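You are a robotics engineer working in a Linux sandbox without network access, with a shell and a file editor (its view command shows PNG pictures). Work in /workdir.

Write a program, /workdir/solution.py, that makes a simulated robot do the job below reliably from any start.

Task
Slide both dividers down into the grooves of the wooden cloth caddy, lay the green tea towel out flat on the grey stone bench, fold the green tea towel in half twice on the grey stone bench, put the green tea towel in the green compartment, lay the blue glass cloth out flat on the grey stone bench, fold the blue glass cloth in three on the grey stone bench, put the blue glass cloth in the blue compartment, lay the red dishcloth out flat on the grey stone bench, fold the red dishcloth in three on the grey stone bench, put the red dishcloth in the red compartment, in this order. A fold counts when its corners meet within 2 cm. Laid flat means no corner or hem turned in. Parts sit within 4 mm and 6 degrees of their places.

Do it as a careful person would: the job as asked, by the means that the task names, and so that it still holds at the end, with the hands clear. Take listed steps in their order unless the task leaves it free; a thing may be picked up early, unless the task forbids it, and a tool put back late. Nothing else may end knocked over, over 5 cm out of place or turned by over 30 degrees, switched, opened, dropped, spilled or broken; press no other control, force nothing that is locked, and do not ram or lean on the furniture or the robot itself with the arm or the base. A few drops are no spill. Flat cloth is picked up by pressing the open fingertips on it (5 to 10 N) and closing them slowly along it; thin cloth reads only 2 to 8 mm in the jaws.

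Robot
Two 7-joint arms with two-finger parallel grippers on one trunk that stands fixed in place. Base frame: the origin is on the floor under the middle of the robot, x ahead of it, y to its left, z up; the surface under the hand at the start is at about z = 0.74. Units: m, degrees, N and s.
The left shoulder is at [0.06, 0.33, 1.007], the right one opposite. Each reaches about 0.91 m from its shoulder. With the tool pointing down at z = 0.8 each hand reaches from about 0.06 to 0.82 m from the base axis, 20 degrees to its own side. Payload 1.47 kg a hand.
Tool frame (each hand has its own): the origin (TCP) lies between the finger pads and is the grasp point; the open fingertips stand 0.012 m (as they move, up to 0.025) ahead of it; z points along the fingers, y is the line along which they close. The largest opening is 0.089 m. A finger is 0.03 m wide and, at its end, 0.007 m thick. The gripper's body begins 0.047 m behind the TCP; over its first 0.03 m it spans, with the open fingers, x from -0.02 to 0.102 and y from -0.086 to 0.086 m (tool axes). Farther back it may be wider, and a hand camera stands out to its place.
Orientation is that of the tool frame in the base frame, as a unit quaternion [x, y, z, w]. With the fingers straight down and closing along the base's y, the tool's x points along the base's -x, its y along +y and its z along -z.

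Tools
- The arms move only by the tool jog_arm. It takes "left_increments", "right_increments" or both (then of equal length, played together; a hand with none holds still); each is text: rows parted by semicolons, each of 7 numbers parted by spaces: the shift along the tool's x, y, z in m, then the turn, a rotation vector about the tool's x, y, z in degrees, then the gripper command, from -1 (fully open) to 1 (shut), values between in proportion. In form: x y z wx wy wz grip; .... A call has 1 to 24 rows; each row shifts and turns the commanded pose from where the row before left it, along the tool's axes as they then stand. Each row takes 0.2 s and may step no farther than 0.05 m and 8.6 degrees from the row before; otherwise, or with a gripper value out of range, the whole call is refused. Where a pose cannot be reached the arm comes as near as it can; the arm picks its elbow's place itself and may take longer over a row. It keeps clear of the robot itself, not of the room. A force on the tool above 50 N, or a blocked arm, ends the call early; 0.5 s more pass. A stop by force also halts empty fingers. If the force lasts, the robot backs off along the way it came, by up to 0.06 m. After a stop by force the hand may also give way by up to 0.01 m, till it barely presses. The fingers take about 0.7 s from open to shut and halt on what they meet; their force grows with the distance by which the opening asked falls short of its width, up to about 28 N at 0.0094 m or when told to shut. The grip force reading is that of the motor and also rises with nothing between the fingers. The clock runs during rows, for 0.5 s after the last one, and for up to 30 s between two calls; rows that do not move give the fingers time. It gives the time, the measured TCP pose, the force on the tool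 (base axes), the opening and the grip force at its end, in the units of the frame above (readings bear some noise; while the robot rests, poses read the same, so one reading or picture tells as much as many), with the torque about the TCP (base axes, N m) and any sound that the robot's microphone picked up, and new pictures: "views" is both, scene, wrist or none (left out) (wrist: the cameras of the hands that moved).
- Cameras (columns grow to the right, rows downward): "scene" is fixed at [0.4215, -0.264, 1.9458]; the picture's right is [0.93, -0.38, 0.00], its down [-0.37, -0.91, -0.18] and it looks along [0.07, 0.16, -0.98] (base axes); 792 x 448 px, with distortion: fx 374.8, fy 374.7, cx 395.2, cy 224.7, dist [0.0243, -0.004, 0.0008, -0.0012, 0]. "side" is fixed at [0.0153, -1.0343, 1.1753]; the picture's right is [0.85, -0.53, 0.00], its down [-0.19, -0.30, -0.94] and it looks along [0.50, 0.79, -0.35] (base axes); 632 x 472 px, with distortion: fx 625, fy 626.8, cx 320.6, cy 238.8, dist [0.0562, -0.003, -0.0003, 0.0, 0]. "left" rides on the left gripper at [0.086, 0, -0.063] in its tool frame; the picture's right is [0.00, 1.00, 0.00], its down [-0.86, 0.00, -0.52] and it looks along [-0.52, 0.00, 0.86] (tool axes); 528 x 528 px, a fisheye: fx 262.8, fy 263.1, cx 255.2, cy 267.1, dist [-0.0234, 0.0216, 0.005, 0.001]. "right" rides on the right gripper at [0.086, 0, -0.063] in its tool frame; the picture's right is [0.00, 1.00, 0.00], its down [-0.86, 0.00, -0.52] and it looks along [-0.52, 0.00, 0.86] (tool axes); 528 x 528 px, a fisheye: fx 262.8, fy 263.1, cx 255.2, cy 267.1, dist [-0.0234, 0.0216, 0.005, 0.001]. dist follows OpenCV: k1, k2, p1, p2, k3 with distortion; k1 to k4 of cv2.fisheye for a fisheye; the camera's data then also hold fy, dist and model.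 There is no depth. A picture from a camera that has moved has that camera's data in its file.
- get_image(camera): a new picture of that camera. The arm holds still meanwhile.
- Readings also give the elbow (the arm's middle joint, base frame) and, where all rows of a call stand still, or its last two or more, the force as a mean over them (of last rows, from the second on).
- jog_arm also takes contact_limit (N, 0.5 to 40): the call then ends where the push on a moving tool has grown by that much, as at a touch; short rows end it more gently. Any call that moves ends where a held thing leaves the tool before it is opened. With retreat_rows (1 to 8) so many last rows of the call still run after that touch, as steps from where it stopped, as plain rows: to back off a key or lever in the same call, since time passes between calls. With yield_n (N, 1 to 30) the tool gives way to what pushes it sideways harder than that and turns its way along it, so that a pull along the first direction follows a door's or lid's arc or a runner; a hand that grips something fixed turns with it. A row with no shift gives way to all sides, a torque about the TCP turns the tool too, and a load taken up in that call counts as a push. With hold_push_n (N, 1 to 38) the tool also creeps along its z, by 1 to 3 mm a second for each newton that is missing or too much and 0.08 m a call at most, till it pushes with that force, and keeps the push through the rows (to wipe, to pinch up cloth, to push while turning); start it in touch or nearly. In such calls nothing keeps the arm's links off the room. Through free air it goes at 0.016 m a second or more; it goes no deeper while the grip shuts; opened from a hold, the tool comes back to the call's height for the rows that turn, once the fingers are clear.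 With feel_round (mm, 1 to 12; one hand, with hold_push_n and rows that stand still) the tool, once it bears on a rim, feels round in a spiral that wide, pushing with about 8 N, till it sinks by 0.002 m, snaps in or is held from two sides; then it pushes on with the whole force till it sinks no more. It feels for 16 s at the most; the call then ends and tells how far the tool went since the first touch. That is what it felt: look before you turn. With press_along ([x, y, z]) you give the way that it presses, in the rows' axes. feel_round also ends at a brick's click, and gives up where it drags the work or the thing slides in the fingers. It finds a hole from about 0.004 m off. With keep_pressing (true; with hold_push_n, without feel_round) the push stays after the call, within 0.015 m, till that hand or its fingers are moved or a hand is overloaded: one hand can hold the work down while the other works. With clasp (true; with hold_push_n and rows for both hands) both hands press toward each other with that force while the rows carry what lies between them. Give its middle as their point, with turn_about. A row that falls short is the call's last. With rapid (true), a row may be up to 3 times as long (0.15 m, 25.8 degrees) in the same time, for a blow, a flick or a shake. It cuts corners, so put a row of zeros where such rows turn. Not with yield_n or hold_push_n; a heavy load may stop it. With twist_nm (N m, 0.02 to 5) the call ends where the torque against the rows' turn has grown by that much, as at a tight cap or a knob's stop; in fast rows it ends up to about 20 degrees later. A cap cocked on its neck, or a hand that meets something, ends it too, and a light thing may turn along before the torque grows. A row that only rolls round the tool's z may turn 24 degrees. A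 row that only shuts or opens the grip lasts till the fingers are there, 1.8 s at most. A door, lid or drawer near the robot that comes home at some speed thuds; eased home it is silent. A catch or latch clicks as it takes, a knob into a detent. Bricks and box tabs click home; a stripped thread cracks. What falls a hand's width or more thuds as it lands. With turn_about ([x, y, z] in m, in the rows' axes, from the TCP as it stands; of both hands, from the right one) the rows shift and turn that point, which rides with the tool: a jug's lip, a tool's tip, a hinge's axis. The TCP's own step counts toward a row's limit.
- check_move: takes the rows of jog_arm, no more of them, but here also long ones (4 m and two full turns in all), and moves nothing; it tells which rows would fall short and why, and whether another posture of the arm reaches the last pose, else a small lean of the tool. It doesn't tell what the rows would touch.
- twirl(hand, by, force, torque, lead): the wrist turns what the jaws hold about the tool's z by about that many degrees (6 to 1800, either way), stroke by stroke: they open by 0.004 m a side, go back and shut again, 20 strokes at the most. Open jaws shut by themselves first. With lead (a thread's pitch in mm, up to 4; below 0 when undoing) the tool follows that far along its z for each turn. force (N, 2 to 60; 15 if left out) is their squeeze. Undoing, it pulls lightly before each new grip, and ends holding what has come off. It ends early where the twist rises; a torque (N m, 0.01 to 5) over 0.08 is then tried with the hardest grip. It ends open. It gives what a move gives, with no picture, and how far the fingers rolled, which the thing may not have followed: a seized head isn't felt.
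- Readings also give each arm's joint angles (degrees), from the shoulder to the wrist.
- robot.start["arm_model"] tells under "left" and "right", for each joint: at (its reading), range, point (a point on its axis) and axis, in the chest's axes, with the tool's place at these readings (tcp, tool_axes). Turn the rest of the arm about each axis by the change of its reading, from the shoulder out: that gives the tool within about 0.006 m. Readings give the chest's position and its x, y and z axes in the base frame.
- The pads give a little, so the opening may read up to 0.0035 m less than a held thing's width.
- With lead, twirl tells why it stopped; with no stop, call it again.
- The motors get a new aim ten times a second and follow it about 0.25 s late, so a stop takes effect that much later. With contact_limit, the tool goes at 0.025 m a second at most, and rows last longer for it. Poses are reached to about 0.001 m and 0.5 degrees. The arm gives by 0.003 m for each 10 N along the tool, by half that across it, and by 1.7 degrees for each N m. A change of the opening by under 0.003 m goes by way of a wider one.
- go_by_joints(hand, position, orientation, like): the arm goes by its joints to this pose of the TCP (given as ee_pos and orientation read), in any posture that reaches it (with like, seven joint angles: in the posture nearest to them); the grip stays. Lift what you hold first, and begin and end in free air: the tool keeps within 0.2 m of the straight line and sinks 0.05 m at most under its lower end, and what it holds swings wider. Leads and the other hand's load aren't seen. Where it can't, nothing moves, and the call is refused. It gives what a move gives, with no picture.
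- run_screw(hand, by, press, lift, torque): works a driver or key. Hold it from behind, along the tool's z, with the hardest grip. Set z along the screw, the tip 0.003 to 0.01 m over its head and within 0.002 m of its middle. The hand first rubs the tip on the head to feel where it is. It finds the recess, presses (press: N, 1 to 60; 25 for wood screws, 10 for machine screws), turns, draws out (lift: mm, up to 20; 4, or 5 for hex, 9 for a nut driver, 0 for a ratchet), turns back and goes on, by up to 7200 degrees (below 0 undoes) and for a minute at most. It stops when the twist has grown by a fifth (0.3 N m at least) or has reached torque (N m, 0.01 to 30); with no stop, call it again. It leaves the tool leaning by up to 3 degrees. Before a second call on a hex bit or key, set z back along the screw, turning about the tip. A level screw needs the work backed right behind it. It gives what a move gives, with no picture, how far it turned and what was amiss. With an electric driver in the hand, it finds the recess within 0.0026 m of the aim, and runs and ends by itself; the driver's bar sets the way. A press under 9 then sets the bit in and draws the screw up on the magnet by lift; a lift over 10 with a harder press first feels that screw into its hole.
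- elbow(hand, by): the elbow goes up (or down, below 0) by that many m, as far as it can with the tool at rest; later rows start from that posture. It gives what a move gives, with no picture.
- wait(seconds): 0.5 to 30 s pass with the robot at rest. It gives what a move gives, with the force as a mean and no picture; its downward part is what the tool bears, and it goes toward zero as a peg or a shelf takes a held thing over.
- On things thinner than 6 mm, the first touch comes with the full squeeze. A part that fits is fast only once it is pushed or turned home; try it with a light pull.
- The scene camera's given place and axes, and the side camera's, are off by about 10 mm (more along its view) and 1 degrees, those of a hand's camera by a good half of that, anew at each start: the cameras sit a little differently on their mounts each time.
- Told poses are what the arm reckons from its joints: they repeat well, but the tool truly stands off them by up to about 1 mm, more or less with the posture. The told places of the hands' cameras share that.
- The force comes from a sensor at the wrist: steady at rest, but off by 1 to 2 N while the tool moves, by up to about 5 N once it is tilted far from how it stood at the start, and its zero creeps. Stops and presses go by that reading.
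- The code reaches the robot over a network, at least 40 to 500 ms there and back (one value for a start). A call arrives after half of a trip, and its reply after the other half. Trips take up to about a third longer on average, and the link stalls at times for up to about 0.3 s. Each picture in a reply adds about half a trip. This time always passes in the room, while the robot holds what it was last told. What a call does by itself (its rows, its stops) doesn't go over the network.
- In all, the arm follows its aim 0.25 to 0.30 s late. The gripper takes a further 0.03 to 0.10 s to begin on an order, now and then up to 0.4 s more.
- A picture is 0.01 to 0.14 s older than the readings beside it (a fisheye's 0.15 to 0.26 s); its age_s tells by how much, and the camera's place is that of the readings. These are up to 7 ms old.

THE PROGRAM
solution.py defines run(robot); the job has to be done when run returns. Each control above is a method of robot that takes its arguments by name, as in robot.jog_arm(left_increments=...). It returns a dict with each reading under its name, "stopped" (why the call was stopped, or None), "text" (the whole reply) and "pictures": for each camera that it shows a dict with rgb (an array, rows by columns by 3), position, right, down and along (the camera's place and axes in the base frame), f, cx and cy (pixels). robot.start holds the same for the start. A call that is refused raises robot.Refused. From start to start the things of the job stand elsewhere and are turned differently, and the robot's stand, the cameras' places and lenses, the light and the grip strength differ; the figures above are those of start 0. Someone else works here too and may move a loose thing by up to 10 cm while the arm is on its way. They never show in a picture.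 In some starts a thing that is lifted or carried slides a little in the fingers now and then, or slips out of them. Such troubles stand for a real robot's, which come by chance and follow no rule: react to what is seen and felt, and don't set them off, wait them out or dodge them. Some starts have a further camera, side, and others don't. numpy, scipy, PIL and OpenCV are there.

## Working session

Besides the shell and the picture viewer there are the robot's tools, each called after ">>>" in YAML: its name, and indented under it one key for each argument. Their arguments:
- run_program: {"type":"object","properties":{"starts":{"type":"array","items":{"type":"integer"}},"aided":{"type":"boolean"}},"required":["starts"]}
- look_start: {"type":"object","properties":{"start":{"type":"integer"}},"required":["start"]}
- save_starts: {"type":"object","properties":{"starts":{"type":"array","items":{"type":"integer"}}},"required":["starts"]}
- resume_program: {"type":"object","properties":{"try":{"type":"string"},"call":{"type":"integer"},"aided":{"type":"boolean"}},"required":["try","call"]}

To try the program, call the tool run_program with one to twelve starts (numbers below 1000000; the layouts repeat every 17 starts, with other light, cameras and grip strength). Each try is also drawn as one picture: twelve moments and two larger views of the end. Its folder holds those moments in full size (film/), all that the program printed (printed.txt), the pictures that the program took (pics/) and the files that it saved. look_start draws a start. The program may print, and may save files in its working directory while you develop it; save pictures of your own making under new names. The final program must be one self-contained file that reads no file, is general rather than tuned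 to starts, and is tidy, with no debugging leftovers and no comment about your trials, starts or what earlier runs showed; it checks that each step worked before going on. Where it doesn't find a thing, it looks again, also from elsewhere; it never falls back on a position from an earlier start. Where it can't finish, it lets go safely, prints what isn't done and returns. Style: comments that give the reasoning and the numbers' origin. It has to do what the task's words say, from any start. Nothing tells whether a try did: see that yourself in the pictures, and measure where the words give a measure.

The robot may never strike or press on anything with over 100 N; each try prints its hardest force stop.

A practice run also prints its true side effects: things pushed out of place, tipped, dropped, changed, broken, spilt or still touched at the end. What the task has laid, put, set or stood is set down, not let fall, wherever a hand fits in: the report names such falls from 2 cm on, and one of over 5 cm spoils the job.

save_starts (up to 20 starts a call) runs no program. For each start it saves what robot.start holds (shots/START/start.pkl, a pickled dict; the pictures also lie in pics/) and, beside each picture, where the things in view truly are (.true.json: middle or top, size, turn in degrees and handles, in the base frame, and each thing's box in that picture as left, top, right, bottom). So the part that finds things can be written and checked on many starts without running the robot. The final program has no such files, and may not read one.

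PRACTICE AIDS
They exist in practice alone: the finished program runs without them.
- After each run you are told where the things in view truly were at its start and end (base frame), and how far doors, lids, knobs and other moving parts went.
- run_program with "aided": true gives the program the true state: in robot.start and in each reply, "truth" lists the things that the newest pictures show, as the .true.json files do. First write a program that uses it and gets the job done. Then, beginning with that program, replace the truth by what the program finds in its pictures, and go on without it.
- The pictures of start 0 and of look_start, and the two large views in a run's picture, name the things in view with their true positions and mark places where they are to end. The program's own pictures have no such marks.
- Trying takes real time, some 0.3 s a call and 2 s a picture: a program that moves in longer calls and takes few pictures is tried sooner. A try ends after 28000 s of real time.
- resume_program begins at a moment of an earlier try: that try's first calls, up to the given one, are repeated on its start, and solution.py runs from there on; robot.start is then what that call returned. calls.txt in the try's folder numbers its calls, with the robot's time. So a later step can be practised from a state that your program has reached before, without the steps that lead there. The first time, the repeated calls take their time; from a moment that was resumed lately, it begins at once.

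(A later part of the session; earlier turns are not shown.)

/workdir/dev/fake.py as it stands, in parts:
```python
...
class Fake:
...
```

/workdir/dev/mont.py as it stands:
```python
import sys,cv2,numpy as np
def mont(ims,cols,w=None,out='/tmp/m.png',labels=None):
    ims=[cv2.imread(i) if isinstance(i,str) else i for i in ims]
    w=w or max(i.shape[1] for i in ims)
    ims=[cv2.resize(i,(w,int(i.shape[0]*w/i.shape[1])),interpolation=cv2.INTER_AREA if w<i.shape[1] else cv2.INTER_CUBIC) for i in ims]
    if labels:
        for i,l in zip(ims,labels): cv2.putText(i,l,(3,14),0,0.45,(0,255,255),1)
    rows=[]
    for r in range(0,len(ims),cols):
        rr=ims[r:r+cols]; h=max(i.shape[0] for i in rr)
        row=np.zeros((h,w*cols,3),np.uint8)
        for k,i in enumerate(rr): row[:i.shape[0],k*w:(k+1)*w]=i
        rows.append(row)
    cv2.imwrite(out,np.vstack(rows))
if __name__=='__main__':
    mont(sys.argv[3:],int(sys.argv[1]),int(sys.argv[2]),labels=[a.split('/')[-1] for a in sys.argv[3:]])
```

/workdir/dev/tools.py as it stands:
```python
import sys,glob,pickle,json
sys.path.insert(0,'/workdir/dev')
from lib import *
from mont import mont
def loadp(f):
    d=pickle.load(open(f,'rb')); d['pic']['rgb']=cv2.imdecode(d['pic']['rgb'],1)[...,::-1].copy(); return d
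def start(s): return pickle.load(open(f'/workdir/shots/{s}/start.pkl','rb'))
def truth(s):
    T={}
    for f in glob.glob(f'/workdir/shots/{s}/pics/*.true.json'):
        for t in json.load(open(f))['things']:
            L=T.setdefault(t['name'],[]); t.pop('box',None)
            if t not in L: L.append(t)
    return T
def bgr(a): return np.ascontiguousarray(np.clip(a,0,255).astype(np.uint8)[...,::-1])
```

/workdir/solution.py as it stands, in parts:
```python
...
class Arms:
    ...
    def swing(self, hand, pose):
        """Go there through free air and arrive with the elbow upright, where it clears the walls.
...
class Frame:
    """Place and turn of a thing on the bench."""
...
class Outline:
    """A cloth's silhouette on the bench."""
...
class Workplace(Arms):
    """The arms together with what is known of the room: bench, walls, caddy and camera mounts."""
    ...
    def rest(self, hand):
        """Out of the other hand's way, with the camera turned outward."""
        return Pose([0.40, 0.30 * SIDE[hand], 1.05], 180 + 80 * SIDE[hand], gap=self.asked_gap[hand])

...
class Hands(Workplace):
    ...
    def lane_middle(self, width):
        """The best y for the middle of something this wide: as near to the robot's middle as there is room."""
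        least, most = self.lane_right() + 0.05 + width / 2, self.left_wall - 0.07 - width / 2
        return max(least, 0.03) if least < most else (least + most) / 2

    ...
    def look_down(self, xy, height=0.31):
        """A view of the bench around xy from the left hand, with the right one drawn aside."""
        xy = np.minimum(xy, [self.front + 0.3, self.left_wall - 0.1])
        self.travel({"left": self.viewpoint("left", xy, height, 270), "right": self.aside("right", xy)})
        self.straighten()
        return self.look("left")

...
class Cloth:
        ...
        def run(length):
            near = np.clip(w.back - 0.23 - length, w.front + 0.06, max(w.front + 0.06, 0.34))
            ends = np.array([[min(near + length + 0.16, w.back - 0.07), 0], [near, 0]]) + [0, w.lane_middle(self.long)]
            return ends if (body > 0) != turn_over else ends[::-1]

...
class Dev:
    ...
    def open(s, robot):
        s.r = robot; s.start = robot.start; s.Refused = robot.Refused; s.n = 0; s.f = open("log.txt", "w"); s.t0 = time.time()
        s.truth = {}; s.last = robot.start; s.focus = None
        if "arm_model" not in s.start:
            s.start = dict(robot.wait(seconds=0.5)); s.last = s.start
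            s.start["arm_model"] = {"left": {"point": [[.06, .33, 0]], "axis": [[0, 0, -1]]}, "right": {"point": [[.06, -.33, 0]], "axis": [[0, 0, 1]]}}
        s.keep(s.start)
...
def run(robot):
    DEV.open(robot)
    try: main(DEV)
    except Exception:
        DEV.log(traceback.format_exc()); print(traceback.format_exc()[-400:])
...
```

```bash
cd /workdir/dev; cat > fake2.py <<'E'
"""dry run with made-up cloth shapes: python3 fake2.py LAYOUT"""
import sys,os,types,time,numpy as np,cv2
from fake import Fake
import tools
L=int(sys.argv[1]); T=tools.truth(L); g=lambda t:list(t.get('centre') or t.get('middle') or t.get('top'))[:2]
os.makedirs(f'/tmp/fk{L}',exist_ok=True); os.chdir(f'/tmp/fk{L}'); time.sleep=lambda t:0
M=types.ModuleType('m'); exec(compile(open('/workdir/solution.py').read(),'/workdir/solution.py','exec'),M.__dict__)
WALL=dict(zip(range(17),[.544,.544,.544,.544,.594,.594,.494,.544,.544,.544,.544,.494,.494,.594,.494,.494,.544]))
def survey(w):
    c=T['wooden cloth caddy'][0]; w.caddy=M.Frame(*g(c),c[[x for x in c if 'turn' in x or 'yaw' in x][0]]); f=g(T['grey stone bench'][0])[0]-.282
    w.front,w.back,w.left_wall=f+.003,f+.554,WALL[L]-.008
    for h in M.HANDS: w.swing(h,w.rest(h))
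M.Workplace.survey=survey
class V:
    def __init__(s,poly,col): s.poly,s.col,s.position=np.array(poly),col,np.array([.5,.2,1.1])
    def sees(s,p): return np.ones(p.shape[:-1],bool)
    def sample(s,p):
        im=np.full(p.shape,120,np.uint8); cv2.fillPoly(im,[np.round((s.poly-p[0,0,:2])*1000).astype(np.int32)[:,::-1].copy()],s.col); return im.astype(np.float32)
def see(c):
    w=c.work; w.look_down(c.place); c.k=getattr(c,'k',-1)+1; caller=sys._getframe(1).f_code.co_name
    x=max(w.front+.05,.32); y=w.lane_middle(c.long); a,b=c.short,c.long/2
    if caller.startswith(('lay_flat','park')): c.part=1
    elif c.k>1: c.part={1:2/3 if c.long==c.short else .5,2/3:1/3,.5:.25}.get(c.part,c.part)
    if c.k==0: P=np.array(g([v for k,v in T.items() if k.startswith(c.colour) and 'comp' not in k][0][0]))+[[-.06,-.07],[.05,-.03],[.06,.03],[0,.06],[-.05,.03]]
    elif c.k==1: P=c.place+np.array([[-.14,-.08],[0,-.11],[.14,.07],[-.08,.07]])
    elif c.k==2: P=[[x,y-b],[x+a-.025,y-b],[x+a,y-b+.025],[x+a,y+b],[x,y+b]]
    elif c.part==.25: P=[[x,y-b],[x+a/2,y-b],[x+a/2,y],[x,y]]
    else: P=[[x,y-b],[x+a*c.part,y-b],[x+a*c.part,y+b],[x,y+b]]
    o=M.Outline(V(P,{'red':(160,50,50),'green':(50,130,60),'blue':(50,70,160)}[c.colour]),c.colour,np.array(P),lambda g:True); c.place=o.centre; return o
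M.Cloth.see=see
M.Dev.cloth=lambda s,c:{'own_corners':[[.3,0,.74],[.55,0,.74],[.55,.3,.74],[.3,.3,.74]],'lies_open':0}
F=Fake(9,34+L%9); F.start=tools.start(L); F.r.update({k:v for k,v in F.start.items() if k!='pictures'}); F.r['text']=''; F.n=-2000
M.run(F)
E
for L in 0 1 6 13; do python3 fake2.py $L | tail -4; grep -E "^(STATE|ONE|TWO|SPAN|END|TROUBLE|NO ROOM|STROKE|STOWED)" /tmp/fk$L/log.txt | cut -c1-150; done
```

```text
STATE layout 0 green flip 0
ONE right [0.4688 0.2176] 0.77
ONE right [0.4011 0.2382] 0.18
STATE 38 green fill 0.11 true 0 stalls 0
ONE left [0.7028 0.2306] 0.76
STATE 53 green fill 0.32 true 0 stalls 0
TWO 1.2 [(array([0.7037, 0.3691]), np.float64(0.9)), (array([0.5635, 0.1889]), np.float64(0.09))] turn 38 body -1.0 over False
SPAN 0.395
STATE 67 green fill 1.0 true 0 stalls 0 len [260 385 260 385] wav 0 miss [ 1 18  1  1] open True ready True
STROKE left [0.593  0.0866]
STATE 75 green fill 1.01 true 0 stalls 1 len [260 385 260 385] wav 0 miss [1 1 1 1] open True ready True
END {'right': array([-0.,  0.]), 'left': array([-0.,  0.])}
END {'left': array([ 1., 21.])}
STOWED [[176, -385, -5], [-63, -312, -5], [-151, -599, -5], [88, -672, -5]]
STATE layout 1 blue flip 0
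ONE right [0.5218 0.2546] 0.77
ONE left [0.7768 0.1936] 0.76
ONE right [0.473 0.15 ] 0.58
STATE 53 blue fill 0.18 true 0 stalls 0
ONE left [0.4651 0.2892] 0.18
STATE 66 blue fill 0.55 true 0 stalls 0
TWO 1.56 [(array([0.746 , 0.2519]), np.float64(0.9)), (array([0.6057, 0.0715]), np.float64(0.09))] turn 38 body -1.0 over False
SPAN 0.25
STATE 80 blue fill 1.0 true 0 stalls 0 len [240 240 240 240] wav 0 miss [ 1 17  1  1] open True ready True
STROKE right [ 0.623  -0.0167]
STATE 88 blue fill 1.01 true 0 stalls 1 len [240 240 240 240] wav 0 miss [1 1 1 1] open True ready True
END {'right': array([30., -0.]), 'left': array([30., -0.])}
TWO 2.75 [(array([0.383 , 0.2233]), 1.0), (array([ 0.383 , -0.0167]), 1.0)] turn 0 body 1.0 over False
SPAN 0.25
STATE 114 blue fill 1.01 true 0 stalls 0 len [240 240 240 240] wav 0 miss [1 1 1 1] open True ready True
END {'right': array([-0.,  0.]), 'left': array([ 0., -0.])}
TWO 2.75 [(array([0.383 , 0.2233]), 1.0), (array([ 0.383 , -0.0167]), 1.0)] turn 0 body 1.0 over False
SPAN 0.25
STATE 140 blue fill 1.01 true 0 stalls 0 len [240 240 240 240] wav 0 miss [1 1 1 1] open True ready True
END {'right': array([0., 0.]), 'left': array([ 0., -0.])}
END {'right': array([0., 0.]), 'left': array([ 0., -0.])}
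STOWED [[186, 379, -5], [246, 136, -5], [537, 209, -5], [477, 452, -5]]
  File "/workdir/solution.py", line 192, in check_way
    raise NoRoom("there is no room for that move")
m.NoRoom: there is no room for that move

NO ROOM 4 10 -0.011 {'l': (array([0.4 , 0.3 , 1.05]), 260, array([0., 0.]))}
STATE layout 13 blue flip 0
ONE right [0.5148 0.2496] 0.77
ONE left [0.7678 0.2516] 0.76
ONE right [0.473 0.208] 0.58
STATE 53 blue fill 0.18 true 0 stalls 0
ONE left [0.4651 0.3232] 0.18
STATE 66 blue fill 0.55 true 0 stalls 0
TWO 1.47 [(array([0.746 , 0.3099]), np.float64(0.9)), (array([0.6057, 0.1295]), np.float64(0.09))] turn 38 body -1.0 over False
SPAN 0.25
STATE 80 blue fill 1.0 true 0 stalls 0 len [240 240 240 240] wav 0 miss [ 1 17  1  1] open True ready True
STROKE right [0.623  0.0413]
STATE 88 blue fill 1.01 true 0 stalls 1 len [240 240 240 240] wav 0 miss [1 1 1 1] open True ready True
END {'right': array([-0.,  0.]), 'left': array([ 0., -0.])}
TWO 2.75 [(array([0.383 , 0.2813]), 1.0), (array([0.383 , 0.0413]), 1.0)] turn 0 body 1.0 over False
SPAN 0.25
STATE 114 blue fill 1.01 true 0 stalls 0 len [240 240 240 240] wav 0 miss [1 1 1 1] open True ready True
END {'right': array([-0., -0.]), 'left': array([-0., -0.])}
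TWO 2.75 [(array([0.383 , 0.2813]), 1.0), (array([0.383 , 0.0413]), 1.0)] turn 0 body 1.0 over False
SPAN 0.25
STATE 140 blue fill 1.01 true 0 stalls 0 len [240 240 240 240] wav 0 miss [1 1 1 1] open True ready True
END {'right': array([-0.,  0.]), 'left': array([-0., -0.])}
END {'right': array([-24.,   4.]), 'left': array([-30.,  -0.])}
STOWED [[-154, -271, -5], [-172, -22, -5], [-471, -42, -5], [-454, -292, -5]]
```

```bash
cd /workdir/dev; python3 - <<'E'
s=open('fake2.py').read()
a="    w.front,w.back,w.left_wall=f+.003,f+.554,WALL[L]-.008\n"; b="    for h in M.HANDS: w.swing(h,w.rest(h))\n"
open('fake2.py','w').write(s.replace(a+b,b+a))
E
for L in 2 3 5 6 9 11; do (python3 fake2.py $L | tail -4; grep -E "^(TROUBLE|NO ROOM|STOWED)" /tmp/fk$L/log.txt | cut -c1-150) ; done
```

```text
STOWED [[295, 309, -5], [295, 59, -5], [595, 59, -5], [595, 309, -5]]
STOWED [[-231, -397, -5], [-270, -150, -5], [-567, -197, -5], [-528, -444, -5]]
STOWED [[252, 307, -5], [183, 66, -5], [471, -16, -5], [540, 224, -5]]
STOWED [[-342, -394, -5], [-364, -145, -5], [-663, -171, -5], [-641, -420, -5]]
STOWED [[296, 106, -5], [252, -140, -5], [548, -192, -5], [591, 54, -5]]
STOWED [[-291, -170, -5], [-291, 80, -5], [-591, 80, -5], [-591, -170, -5]]
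```

>>> run_program:
  starts: [51,52,53,54,55,56,57,58,59,60]
  aided: true

```text
start 51: the program ran to its end; ended at 67 s after 37 calls; force stops 0; side effects: none; picture: runs/013_start51/film.png
truly, at the start (base frame, m): wooden cloth caddy middle [0.546, -0.203, 0.765], turned -163.0 degrees; caddy divider middle [0.486, -0.534, 0.766], turned -7.0 degrees; caddy divider middle [0.48, -0.578, 0.766], turned -7.0 degrees; green tea towel middle [0.763, 0.301, 0.764], its own corners [[0.704, 0.357, 0.743], [0.692, 0.221, 0.741], [0.823, 0.194, 0.78], [0.837, 0.417, 0.741]], 24% lying open; grey stone bench top [0.562, -0.4, 0.74], turned -90.0 degrees; green compartment top [0.58, -0.317, 0.745], turned -163.0 degrees; blue glass cloth middle [0.341, 0.208, 0.757], its own corners [[0.416, 0.229, 0.741], [0.42, 0.175, 0.761], [0.259, 0.141, 0.732], [0.378, 0.173, 0.763]], 28% lying open; blue compartment top [0.538, -0.175, 0.745], turned -163.0 degrees; red dishcloth middle [0.529, 0.288, 0.757], its own corners [[0.539, 0.296, 0.741], [0.503, 0.258, 0.741], [0.513, 0.356, 0.755], [0.588, 0.328, 0.741]], 21% lying open; red compartment top [0.504, -0.061, 0.745], turned -163.0 degrees
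truly, at the end (base frame, m): wooden cloth caddy middle [0.546, -0.203, 0.765], turned -163.0 degrees; caddy divider middle [0.486, -0.534, 0.766], turned -7.0 degrees; caddy divider middle [0.48, -0.578, 0.766], turned -7.0 degrees; green tea towel middle [0.763, 0.301, 0.764], its own corners [[0.704, 0.357, 0.743], [0.692, 0.221, 0.741], [0.823, 0.194, 0.78], [0.837, 0.417, 0.741]], 24% lying open; grey stone bench top [0.562, -0.4, 0.74], turned -90.0 degrees; green compartment top [0.58, -0.317, 0.745], turned -163.0 degrees; blue glass cloth middle [0.341, 0.208, 0.757], its own corners [[0.416, 0.229, 0.741], [0.42, 0.175, 0.761], [0.259, 0.141, 0.732], [0.378, 0.173, 0.763]], 28% lying open; blue compartment top [0.538, -0.175, 0.745], turned -163.0 degrees; red dishcloth middle [0.529, 0.288, 0.757], its own corners [[0.539, 0.296, 0.741], [0.503, 0.258, 0.741], [0.513, 0.356, 0.755], [0.588, 0.328, 0.741]], 21% lying open; red compartment top [0.504, -0.061, 0.745], turned -163.0 degrees; pink tray middle [0.483, -0.556, 0.749], turned -97.0 degrees
 main(DEV)
         ~~~~^^^^^
  File "solution.py", line 1423, in main
    w=DEV.work=Hands(robot); w.survey(); L=layout(w); colour=["green","blue","red"][L%3]; DEV.flip=(L//3)%2; DEV.log("STATE layout",L,colour,"flip",DEV.flip)
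                             ~~~~~~~~^^
  File "solution.py", line 784, in survey
    raise Trouble("the caddy was not found")
<run_path>.Trouble: the caddy was not found

start 52: the program ran to its end; ended at 482 s after 172 calls; force stops 0; side effects: none; picture: runs/013_start52/film.png
truly, at the start (base frame, m): wooden cloth caddy middle [0.595, -0.265, 0.765], turned 76.0 degrees; caddy divider middle [0.586, -0.548, 0.766], turned 5.0 degrees; caddy divider middle [0.59, -0.592, 0.766], turned 5.0 degrees; green tea towel middle [0.837, 0.264, 0.765], its own corners [[0.737, 0.308, 0.741], [0.782, 0.184, 0.741], [0.878, 0.181, 0.743], [0.867, 0.36, 0.753]], 22% lying open; grey stone bench top [0.612, -0.4, 0.74], turned -90.0 degrees; green compartment top [0.479, -0.237, 0.745], turned 76.0 degrees; blue glass cloth middle [0.405, 0.259, 0.758], its own corners [[0.474, 0.296, 0.741], [0.473, 0.211, 0.741], [0.319, 0.181, 0.741], [0.45, 0.27, 0.767]], 27% lying open; blue compartment top [0.622, -0.272, 0.745], turned 76.0 degrees; red dishcloth middle [0.582, 0.325, 0.755], its own corners [[0.579, 0.332, 0.741], [0.631, 0.251, 0.759], [0.476, 0.242, 0.741], [0.53, 0.45, 0.741]], 45% lying open; red compartment top [0.738, -0.3, 0.745], turned 76.0 degrees
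truly, at the end (base frame, m): wooden cloth caddy middle [0.595, -0.265, 0.765], turned 76.0 degrees; caddy divider middle [0.586, -0.548, 0.766], turned 5.0 degrees; caddy divider middle [0.59, -0.592, 0.766], turned 5.0 degrees; green tea towel middle [0.497, -0.822, 0.754], its own corners [[0.647, -0.861, 0.748], [0.416, -0.846, 0.741], [0.409, -0.801, 0.759], [0.427, -0.868, 0.741]], 24% lying open; grey stone bench top [0.612, -0.4, 0.74], turned -90.0 degrees; green compartment top [0.479, -0.237, 0.745], turned 76.0 degrees; blue glass cloth middle [0.504, 0.076, 0.742], its own corners [[0.617, -0.058, 0.745], [0.382, -0.036, 0.741], [0.389, 0.207, 0.746], [0.631, 0.187, 0.741]], 98% lying open; blue compartment top [0.622, -0.272, 0.745], turned 76.0 degrees; red dishcloth middle [0.519, -1.006, 0.76], its own corners [[0.566, -0.968, 0.741], [0.573, -1.05, 0.741], [0.412, -1.006, 0.741], [0.501, -1.051, 0.742]], 22% lying open; red compartment top [0.738, -0.3, 0.745], turned 76.0 degrees; pink tray middle [0.588, -0.57, 0.749], turned -85.0 degrees
ent call last):
  File "solution.py", line 1389, in run
    try: main(DEV)
         ~~~~^^^^^
  File "solution.py", line 1434, in main
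    NR,FR,FL,NL=c.lay_flat().corners; o,q=fold2h(w,c,FR,FL,FR+(NR-FR)*2/3,FL+(NL-FL)*2/3,VARS[(L+2*r)%5])
                ~~~~~~~~~~^^
  File "solution.py", line 1184, in lay_flat
    raise Trouble("it would not lie flat")
<run_path>.Trouble: it would not lie flat

start 53: the program ran to its end; ended at 927 s after 304 calls; force stops 0; side effects: none; picture: runs/013_start53/film.png
truly, at the start (base frame, m): wooden cloth caddy middle [0.461, -0.295, 0.765], turned 90.0 degrees; caddy divider middle [0.52, -0.55, 0.766], turned 12.0 degrees; caddy divider middle [0.529, -0.593, 0.766], turned 12.0 degrees; green tea towel middle [0.717, 0.273, 0.762], its own corners [[0.648, 0.321, 0.743], [0.676, 0.197, 0.741], [0.795, 0.207, 0.742], [0.762, 0.397, 0.741]], 23% lying open; grey stone bench top [0.512, -0.4, 0.74], turned -90.0 degrees; green compartment top [0.342, -0.295, 0.745], turned 90.0 degrees; blue glass cloth middle [0.308, 0.249, 0.758], its own corners [[0.37, 0.306, 0.741], [0.386, 0.256, 0.747], [0.249, 0.162, 0.741], [0.334, 0.256, 0.772]], 26% lying open; blue compartment top [0.49, -0.295, 0.745], turned 90.0 degrees; red dishcloth middle [0.471, 0.232, 0.755], its own corners [[0.48, 0.26, 0.741], [0.53, 0.171, 0.759], [0.366, 0.251, 0.779], [0.49, 0.352, 0.741]], 38% lying open; red compartment top [0.609, -0.296, 0.745], turned 90.0 degrees
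truly, at the end (base frame, m): wooden cloth caddy middle [0.461, -0.295, 0.765], turned 90.0 degrees; caddy divider middle [0.52, -0.55, 0.766], turned 12.0 degrees; caddy divider middle [0.529, -0.593, 0.766], turned 12.0 degrees; green tea towel middle [0.386, -0.825, 0.758], its own corners [[0.376, -0.739, 0.741], [0.347, -0.825, 0.743], [0.346, -0.823, 0.741], [0.437, -0.839, 0.741]], 23% lying open; grey stone bench top [0.512, -0.4, 0.74], turned -90.0 degrees; green compartment top [0.342, -0.295, 0.745], turned 90.0 degrees; blue glass cloth middle [0.41, -1.007, 0.758], its own corners [[0.432, -1.007, 0.741], [0.432, -1.015, 0.742], [0.347, -0.944, 0.741], [0.376, -1.05, 0.741]], 25% lying open; blue compartment top [0.49, -0.295, 0.745], turned 90.0 degrees; red dishcloth middle [0.552, 0.147, 0.75], its own corners [[0.429, 0.036, 0.744], [0.547, 0.123, 0.744], [0.708, 0.229, 0.742], [0.523, 0.181, 0.743]], 41% lying open; red compartment top [0.609, -0.296, 0.745], turned 90.0 degrees; pink tray middle [0.525, -0.572, 0.749], turned -78.0 degrees
ent call last):
  File "solution.py", line 1389, in run
    try: main(DEV)
         ~~~~^^^^^
  File "solution.py", line 1434, in main
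    NR,FR,FL,NL=c.lay_flat().corners; o,q=fold2h(w,c,FR,FL,FR+(NR-FR)*2/3,FL+(NL-FL)*2/3,VARS[(L+2*r)%5])
                ~~~~~~~~~~^^
  File "solution.py", line 1184, in lay_flat
    raise Trouble("it would not lie flat")
<run_path>.Trouble: it would not lie flat

start 54: the program ran to its end; ended at 560 s after 205 calls; force stops 0; side effects: none; picture: runs/013_start54/film.png
truly, at the start (base frame, m): wooden cloth caddy middle [0.539, -0.272, 0.765], turned -99.0 degrees; caddy divider middle [0.508, -0.55, 0.766], turned -5.0 degrees; caddy divider middle [0.504, -0.594, 0.766], turned -5.0 degrees; green tea towel middle [0.714, 0.261, 0.763], its own corners [[0.647, 0.316, 0.741], [0.677, 0.18, 0.741], [0.743, 0.218, 0.752], [0.753, 0.372, 0.742]], 21% lying open; grey stone bench top [0.512, -0.4, 0.74], turned -90.0 degrees; green compartment top [0.657, -0.291, 0.745], turned -99.0 degrees; blue glass cloth middle [0.283, 0.278, 0.757], its own corners [[0.347, 0.325, 0.741], [0.383, 0.277, 0.756], [0.248, 0.159, 0.743], [0.284, 0.267, 0.766]], 32% lying open; blue compartment top [0.511, -0.267, 0.745], turned -99.0 degrees; red dishcloth middle [0.467, 0.277, 0.757], its own corners [[0.469, 0.296, 0.741], [0.544, 0.195, 0.749], [0.459, 0.266, 0.788], [0.427, 0.405, 0.741]], 39% lying open; red compartment top [0.394, -0.248, 0.745], turned -99.0 degrees; pink tray middle [0.506, -0.572, 0.749], turned -95.0 degrees
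truly, at the end (base frame, m): wooden cloth caddy middle [0.539, -0.272, 0.765], turned -99.0 degrees; caddy divider middle [0.508, -0.55, 0.766], turned -5.0 degrees; caddy divider middle [0.504, -0.594, 0.766], turned -5.0 degrees; green tea towel middle [0.456, 0.139, 0.745], its own corners [[0.567, 0.262, 0.758], [0.543, 0.027, 0.772], [0.414, 0.004, 0.748], [0.385, 0.273, 0.757]], 48% lying open; grey stone bench top [0.512, -0.4, 0.74], turned -90.0 degrees; green compartment top [0.657, -0.291, 0.745], turned -99.0 degrees; blue glass cloth middle [0.328, -0.75, 0.758], its own corners [[0.339, -0.788, 0.742], [0.364, -0.817, 0.751], [0.304, -0.83, 0.749], [0.339, -0.726, 0.742]], 20% lying open; blue compartment top [0.511, -0.267, 0.745], turned -99.0 degrees; red dishcloth middle [0.397, -0.994, 0.753], its own corners [[0.352, -1.023, 0.743], [0.315, -0.961, 0.741], [0.361, -1.024, 0.741], [0.408, -0.959, 0.742]], 31% lying open; red compartment top [0.394, -0.248, 0.745], turned -99.0 degrees
ecent call last):
  File "solution.py", line 1389, in run
    try: main(DEV)
         ~~~~^^^^^
  File "solution.py", line 1427, in main
    NR,FR,FL,NL=c.lay_flat().corners; o,q=fold2h(w,c,FR,FL,NR,NL,VARS[(L//3)%5]); NR,FR,FL,NL=q.corners
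                ~~~~~~~~~~^^
  File "solution.py", line 1184, in lay_flat
    raise Trouble("it would not lie flat")
<run_path>.Trouble: it would not lie flat

start 55: the program ran to its end; ended at 360 s after 144 calls; force stops 0; side effects: none; picture: runs/013_start55/film.png
truly, at the start (base frame, m): wooden cloth caddy middle [0.514, -0.204, 0.765], turned -96.0 degrees; caddy divider middle [0.446, -0.486, 0.766], turned -17.0 degrees; caddy divider middle [0.433, -0.528, 0.766], turned -17.0 degrees; green tea towel middle [0.715, 0.341, 0.763], its own corners [[0.653, 0.382, 0.741], [0.676, 0.249, 0.741], [0.752, 0.361, 0.803], [0.71, 0.458, 0.742]], 23% lying open; grey stone bench top [0.512, -0.35, 0.74], turned -90.0 degrees; green compartment top [0.632, -0.216, 0.745], turned -96.0 degrees; blue glass cloth middle [0.307, 0.288, 0.757], its own corners [[0.38, 0.331, 0.741], [0.399, 0.271, 0.756], [0.244, 0.196, 0.741], [0.3, 0.298, 0.792]], 30% lying open; blue compartment top [0.486, -0.201, 0.745], turned -96.0 degrees; red dishcloth middle [0.468, 0.406, 0.755], its own corners [[0.479, 0.438, 0.741], [0.536, 0.312, 0.747], [0.414, 0.352, 0.753], [0.451, 0.536, 0.741]], 37% lying open; red compartment top [0.367, -0.189, 0.745], turned -96.0 degrees; pink tray middle [0.439, -0.507, 0.749], turned -107.0 degrees
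truly, at the end (base frame, m): wooden cloth caddy middle [0.514, -0.204, 0.765], turned -96.0 degrees; caddy divider middle [0.446, -0.486, 0.766], turned -17.0 degrees; caddy divider middle [0.433, -0.528, 0.766], turned -17.0 degrees; green tea towel middle [0.372, -0.822, 0.755], its own corners [[0.362, -0.819, 0.744], [0.354, -0.742, 0.749], [0.347, -0.792, 0.741], [0.412, -0.841, 0.741]], 20% lying open; grey stone bench top [0.512, -0.35, 0.74], turned -90.0 degrees; green compartment top [0.632, -0.216, 0.745], turned -96.0 degrees; blue glass cloth middle [0.434, 0.119, 0.743], its own corners [[0.533, -0.019, 0.741], [0.564, 0.218, 0.755], [0.321, 0.244, 0.741], [0.317, 0.02, 0.752]], 94% lying open; blue compartment top [0.486, -0.201, 0.745], turned -96.0 degrees; red dishcloth middle [0.379, -1.002, 0.75], its own corners [[0.311, -1.011, 0.741], [0.307, -1.005, 0.757], [0.281, -0.99, 0.741], [0.481, -1.017, 0.743]], 34% lying open; red compartment top [0.367, -0.189, 0.745], turned -96.0 degrees; pink tray middle [0.439, -0.507, 0.749], turned -107.0 degrees
ent call last):
  File "solution.py", line 1389, in run
    try: main(DEV)
         ~~~~^^^^^
  File "solution.py", line 1434, in main
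    NR,FR,FL,NL=c.lay_flat().corners; o,q=fold2h(w,c,FR,FL,FR+(NR-FR)*2/3,FL+(NL-FL)*2/3,VARS[(L+2*r)%5])
                ~~~~~~~~~~^^
  File "solution.py", line 1184, in lay_flat
    raise Trouble("it would not lie flat")
<run_path>.Trouble: it would not lie flat

start 56: the program ran to its end; ended at 453 s after 165 calls; force stops 0; side effects: none; picture: runs/013_start56/film.png
truly, at the start (base frame, m): wooden cloth caddy middle [0.522, -0.198, 0.765], turned 106.0 degrees; caddy divider middle [0.533, -0.502, 0.766], turned -19.0 degrees; caddy divider middle [0.518, -0.544, 0.766], turned -19.0 degrees; green tea towel middle [0.721, 0.4, 0.76], its own corners [[0.648, 0.442, 0.741], [0.69, 0.303, 0.741], [0.733, 0.479, 0.76], [0.728, 0.557, 0.741]], 27% lying open; grey stone bench top [0.512, -0.35, 0.74], turned -90.0 degrees; green compartment top [0.408, -0.231, 0.745], turned 106.0 degrees; blue glass cloth middle [0.279, 0.34, 0.755], its own corners [[0.365, 0.368, 0.746], [0.378, 0.306, 0.757], [0.219, 0.259, 0.706], [0.281, 0.345, 0.792]], 31% lying open; blue compartment top [0.549, -0.19, 0.745], turned 106.0 degrees; red dishcloth middle [0.471, 0.318, 0.757], its own corners [[0.473, 0.344, 0.741], [0.531, 0.257, 0.756], [0.381, 0.288, 0.741], [0.437, 0.415, 0.741]], 32% lying open; red compartment top [0.664, -0.158, 0.745], turned 106.0 degrees
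truly, at the end (base frame, m): wooden cloth caddy middle [0.522, -0.198, 0.765], turned 106.0 degrees; caddy divider middle [0.533, -0.502, 0.766], turned -19.0 degrees; caddy divider middle [0.518, -0.544, 0.766], turned -19.0 degrees; green tea towel middle [0.397, -0.801, 0.752], its own corners [[0.32, -0.738, 0.741], [0.496, -0.838, 0.741], [0.301, -0.752, 0.741], [0.319, -0.774, 0.744]], 26% lying open; grey stone bench top [0.512, -0.35, 0.74], turned -90.0 degrees; green compartment top [0.408, -0.231, 0.745], turned 106.0 degrees; blue glass cloth middle [0.345, -0.965, 0.753], its own corners [[0.372, -1.024, 0.741], [0.352, -1.018, 0.752], [0.334, -1.044, 0.741], [0.367, -0.955, 0.741]], 27% lying open; blue compartment top [0.549, -0.19, 0.745], turned 106.0 degrees; red dishcloth middle [0.435, 0.172, 0.743], its own corners [[0.329, 0.302, 0.749], [0.55, 0.278, 0.758], [0.544, 0.036, 0.741], [0.307, 0.067, 0.741]], 96% lying open; red compartment top [0.664, -0.158, 0.745], turned 106.0 degrees
ent call last):
  File "solution.py", line 1389, in run
    try: main(DEV)
         ~~~~^^^^^
  File "solution.py", line 1434, in main
    NR,FR,FL,NL=c.lay_flat().corners; o,q=fold2h(w,c,FR,FL,FR+(NR-FR)*2/3,FL+(NL-FL)*2/3,VARS[(L+2*r)%5])
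                ~~~~~~~~~~^^
  File "solution.py", line 1184, in lay_flat
    raise Trouble("it would not lie flat")
<run_path>.Trouble: it would not lie flat

start 57: the program ran to its end; ended at 546 s after 185 calls; force stops 0; side effects: none; picture: runs/013_start57/film.png
truly, at the start (base frame, m): wooden cloth caddy middle [0.544, -0.365, 0.765], turned -95.0 degrees; caddy divider middle [0.508, -0.602, 0.766], turned -5.0 degrees; caddy divider middle [0.504, -0.646, 0.766], turned -5.0 degrees; green tea towel middle [0.768, 0.199, 0.765], its own corners [[0.683, 0.252, 0.741], [0.722, 0.14, 0.741], [0.815, 0.123, 0.823], [0.811, 0.316, 0.747]], 22% lying open; grey stone bench top [0.562, -0.45, 0.74], turned -90.0 degrees; green compartment top [0.662, -0.375, 0.745], turned -95.0 degrees; blue glass cloth middle [0.326, 0.271, 0.748], its own corners [[0.412, 0.311, 0.753], [0.428, 0.25, 0.761], [0.278, 0.172, 0.741], [0.223, 0.301, 0.682]], 37% lying open; blue compartment top [0.515, -0.363, 0.745], turned -95.0 degrees; red dishcloth middle [0.533, 0.182, 0.757], its own corners [[0.525, 0.192, 0.741], [0.592, 0.088, 0.744], [0.539, 0.206, 0.777], [0.531, 0.306, 0.741]], 35% lying open; red compartment top [0.396, -0.353, 0.745], turned -95.0 degrees; pink tray middle [0.506, -0.624, 0.749], turned -95.0 degrees
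truly, at the end (base frame, m): wooden cloth caddy middle [0.544, -0.365, 0.765], turned -95.0 degrees; caddy divider middle [0.508, -0.602, 0.766], turned -5.0 degrees; caddy divider middle [0.504, -0.646, 0.766], turned -5.0 degrees; green tea towel middle [0.598, 0.194, 0.746], its own corners [[0.482, 0.014, 0.741], [0.441, 0.24, 0.746], [0.775, 0.349, 0.743], [0.574, 0.246, 0.749]], 56% lying open; grey stone bench top [0.562, -0.45, 0.74], turned -90.0 degrees; green compartment top [0.662, -0.375, 0.745], turned -95.0 degrees; blue glass cloth middle [0.366, -0.783, 0.752], its own corners [[0.409, -0.818, 0.741], [0.427, -0.8, 0.76], [0.427, -0.811, 0.745], [0.418, -0.767, 0.741]], 25% lying open; blue compartment top [0.515, -0.363, 0.745], turned -95.0 degrees; red dishcloth middle [0.413, -0.96, 0.753], its own corners [[0.368, -1.026, 0.743], [0.477, -0.906, 0.746], [0.377, -1.03, 0.747], [0.396, -1.007, 0.763]], 28% lying open; red compartment top [0.396, -0.353, 0.745], turned -95.0 degrees
ecent call last):
  File "solution.py", line 1389, in run
    try: main(DEV)
         ~~~~^^^^^
  File "solution.py", line 1427, in main
    NR,FR,FL,NL=c.lay_flat().corners; o,q=fold2h(w,c,FR,FL,NR,NL,VARS[(L//3)%5]); NR,FR,FL,NL=q.corners
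                ~~~~~~~~~~^^
  File "solution.py", line 1184, in lay_flat
    raise Trouble("it would not lie flat")
<run_path>.Trouble: it would not lie flat

start 58: the program ran to its end; ended at 833 s after 309 calls; force stops 0; side effects: none; picture: runs/013_start58/film.png
truly, at the start (base frame, m): wooden cloth caddy middle [0.525, -0.223, 0.765], turned 73.0 degrees; caddy divider middle [0.42, -0.539, 0.766], turned -5.0 degrees; caddy divider middle [0.416, -0.583, 0.766], turned -5.0 degrees; green tea towel middle [0.716, 0.271, 0.763], its own corners [[0.631, 0.304, 0.741], [0.667, 0.175, 0.745], [0.755, 0.291, 0.757], [0.718, 0.426, 0.742]], 26% lying open; grey stone bench top [0.512, -0.4, 0.74], turned -90.0 degrees; green compartment top [0.411, -0.189, 0.745], turned 73.0 degrees; blue glass cloth middle [0.299, 0.246, 0.764], its own corners [[0.349, 0.293, 0.741], [0.395, 0.249, 0.742], [0.252, 0.137, 0.746], [0.318, 0.241, 0.77]], 30% lying open; blue compartment top [0.552, -0.232, 0.745], turned 73.0 degrees; red dishcloth middle [0.479, 0.288, 0.757], its own corners [[0.489, 0.296, 0.741], [0.453, 0.258, 0.741], [0.463, 0.356, 0.755], [0.538, 0.328, 0.741]], 21% lying open; red compartment top [0.666, -0.267, 0.745], turned 73.0 degrees
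truly, at the end (base frame, m): wooden cloth caddy middle [0.525, -0.223, 0.765], turned 73.0 degrees; caddy divider middle [0.42, -0.539, 0.766], turned -5.0 degrees; caddy divider middle [0.416, -0.583, 0.766], turned -5.0 degrees; green tea towel middle [0.345, -0.789, 0.756], its own corners [[0.277, -0.743, 0.741], [0.302, -0.809, 0.75], [0.393, -0.817, 0.741], [0.308, -0.764, 0.741]], 19% lying open; grey stone bench top [0.512, -0.4, 0.74], turned -90.0 degrees; green compartment top [0.411, -0.189, 0.745], turned 73.0 degrees; blue glass cloth middle [0.44, 0.156, 0.745], its own corners [[0.565, 0.056, 0.756], [0.342, 0.071, 0.741], [0.311, 0.236, 0.771], [0.519, 0.156, 0.747]], 69% lying open; blue compartment top [0.552, -0.232, 0.745], turned 73.0 degrees; red dishcloth middle [0.336, -1.004, 0.757], its own corners [[0.393, -0.98, 0.741], [0.337, -1.031, 0.75], [0.352, -0.979, 0.769], [0.39, -0.965, 0.745]], 18% lying open; red compartment top [0.666, -0.267, 0.745], turned 73.0 degrees; pink tray middle [0.418, -0.561, 0.749], turned -95.0 degrees
ent call last):
  File "solution.py", line 1389, in run
    try: main(DEV)
         ~~~~^^^^^
  File "solution.py", line 1434, in main
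    NR,FR,FL,NL=c.lay_flat().corners; o,q=fold2h(w,c,FR,FL,FR+(NR-FR)*2/3,FL+(NL-FL)*2/3,VARS[(L+2*r)%5])
                ~~~~~~~~~~^^
  File "solution.py", line 1184, in lay_flat
    raise Trouble("it would not lie flat")
<run_path>.Trouble: it would not lie flat

start 59: the program ran to its end; ended at 559 s after 204 calls; force stops 0; side effects: none; picture: runs/013_start59/film.png
truly, at the start (base frame, m): wooden cloth caddy middle [0.544, -0.26, 0.765], turned -95.0 degrees; caddy divider middle [0.535, -0.541, 0.766], turned 0.0 degrees; caddy divider middle [0.535, -0.585, 0.766], turned 0.0 degrees; green tea towel middle [0.726, 0.265, 0.762], its own corners [[0.664, 0.303, 0.741], [0.693, 0.19, 0.741], [0.723, 0.202, 0.774], [0.781, 0.394, 0.741]], 23% lying open; grey stone bench top [0.512, -0.4, 0.74], turned -90.0 degrees; green compartment top [0.663, -0.269, 0.745], turned -95.0 degrees; blue glass cloth middle [0.248, 0.3, 0.718], its own corners [[0.358, 0.332, 0.741], [0.313, 0.187, 0.741], [0.177, 0.248, 0.609], [0.205, 0.31, 0.693]], 44% lying open; blue compartment top [0.516, -0.258, 0.745], turned -95.0 degrees; red dishcloth middle [0.5, 0.317, 0.758], its own corners [[0.555, 0.347, 0.741], [0.544, 0.228, 0.764], [0.45, 0.257, 0.741], [0.449, 0.41, 0.742]], 33% lying open; red compartment top [0.397, -0.248, 0.745], turned -95.0 degrees
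truly, at the end (base frame, m): wooden cloth caddy middle [0.544, -0.26, 0.765], turned -95.0 degrees; caddy divider middle [0.535, -0.541, 0.766], turned 0.0 degrees; caddy divider middle [0.535, -0.585, 0.766], turned 0.0 degrees; green tea towel middle [0.396, -0.815, 0.758], its own corners [[0.381, -0.804, 0.741], [0.357, -0.778, 0.741], [0.316, -0.805, 0.741], [0.423, -0.85, 0.743]], 20% lying open; grey stone bench top [0.512, -0.4, 0.74], turned -90.0 degrees; green compartment top [0.663, -0.269, 0.745], turned -95.0 degrees; blue glass cloth middle [0.351, -1.044, 0.752], its own corners [[0.335, -1.013, 0.741], [0.3, -0.996, 0.745], [0.297, -0.983, 0.743], [0.439, -1.092, 0.741]], 30% lying open; blue compartment top [0.516, -0.258, 0.745], turned -95.0 degrees; red dishcloth middle [0.418, 0.047, 0.742], its own corners [[0.528, -0.085, 0.744], [0.542, 0.154, 0.743], [0.309, 0.178, 0.741], [0.297, -0.052, 0.757]], 96% lying open; red compartment top [0.397, -0.248, 0.745], turned -95.0 degrees; pink tray middle [0.535, -0.563, 0.749], turned -90.0 degrees
ent call last):
  File "solution.py", line 1389, in run
    try: main(DEV)
         ~~~~^^^^^
  File "solution.py", line 1434, in main
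    NR,FR,FL,NL=c.lay_flat().corners; o,q=fold2h(w,c,FR,FL,FR+(NR-FR)*2/3,FL+(NL-FL)*2/3,VARS[(L+2*r)%5])
                ~~~~~~~~~~^^
  File "solution.py", line 1184, in lay_flat
    raise Trouble("it would not lie flat")
<run_path>.Trouble: it would not lie flat

start 60: the program ran to its end; ended at 544 s after 192 calls; force stops 0; side effects: none; picture: runs/013_start60/film.png
truly, at the start (base frame, m): wooden cloth caddy middle [0.573, -0.252, 0.765], turned 100.0 degrees; caddy divider middle [0.514, -0.501, 0.766], turned 1.0 degrees; caddy divider middle [0.514, -0.545, 0.766], turned 1.0 degrees; green tea towel middle [0.69, 0.319, 0.76], its own corners [[0.761, 0.329, 0.741], [0.648, 0.342, 0.741], [0.67, 0.244, 0.755], [0.745, 0.229, 0.743]], 17% lying open; grey stone bench top [0.562, -0.35, 0.74], turned -90.0 degrees; green compartment top [0.455, -0.272, 0.745], turned 100.0 degrees; blue glass cloth middle [0.343, 0.323, 0.756], its own corners [[0.402, 0.389, 0.744], [0.439, 0.344, 0.759], [0.309, 0.227, 0.741], [0.333, 0.343, 0.781]], 32% lying open; blue compartment top [0.601, -0.247, 0.745], turned 100.0 degrees; red dishcloth middle [0.529, 0.338, 0.757], its own corners [[0.539, 0.346, 0.741], [0.503, 0.308, 0.741], [0.513, 0.406, 0.755], [0.588, 0.378, 0.741]], 21% lying open; red compartment top [0.718, -0.227, 0.745], turned 100.0 degrees
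truly, at the end (base frame, m): wooden cloth caddy middle [0.573, -0.252, 0.765], turned 100.0 degrees; caddy divider middle [0.514, -0.501, 0.766], turned 1.0 degrees; caddy divider middle [0.514, -0.545, 0.766], turned 1.0 degrees; green tea towel middle [0.658, 0.179, 0.742], its own corners [[0.782, 0.378, 0.751], [0.513, 0.364, 0.753], [0.536, -0.024, 0.746], [0.794, 0.0, 0.76]], 98% lying open; grey stone bench top [0.562, -0.35, 0.74], turned -90.0 degrees; green compartment top [0.455, -0.272, 0.745], turned 100.0 degrees; blue glass cloth middle [0.37, -0.775, 0.754], its own corners [[0.429, -0.807, 0.741], [0.416, -0.817, 0.746], [0.397, -0.849, 0.743], [0.382, -0.756, 0.743]], 27% lying open; blue compartment top [0.601, -0.247, 0.745], turned 100.0 degrees; red dishcloth middle [0.396, -1.018, 0.755], its own corners [[0.371, -1.032, 0.753], [0.424, -0.976, 0.741], [0.376, -1.105, 0.742], [0.361, -0.999, 0.741]], 20% lying open; red compartment top [0.718, -0.227, 0.745], turned 100.0 degrees; pink tray middle [0.514, -0.523, 0.749], turned -89.0 degrees
ecent call last):
  File "solution.py", line 1389, in run
    try: main(DEV)
         ~~~~^^^^^
  File "solution.py", line 1427, in main
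    NR,FR,FL,NL=c.lay_flat().corners; o,q=fold2h(w,c,FR,FL,NR,NL,VARS[(L//3)%5]); NR,FR,FL,NL=q.corners
                ~~~~~~~~~~^^
  File "solution.py", line 1184, in lay_flat
    raise Trouble("it would not lie flat")
<run_path>.Trouble: it would not lie flat
```

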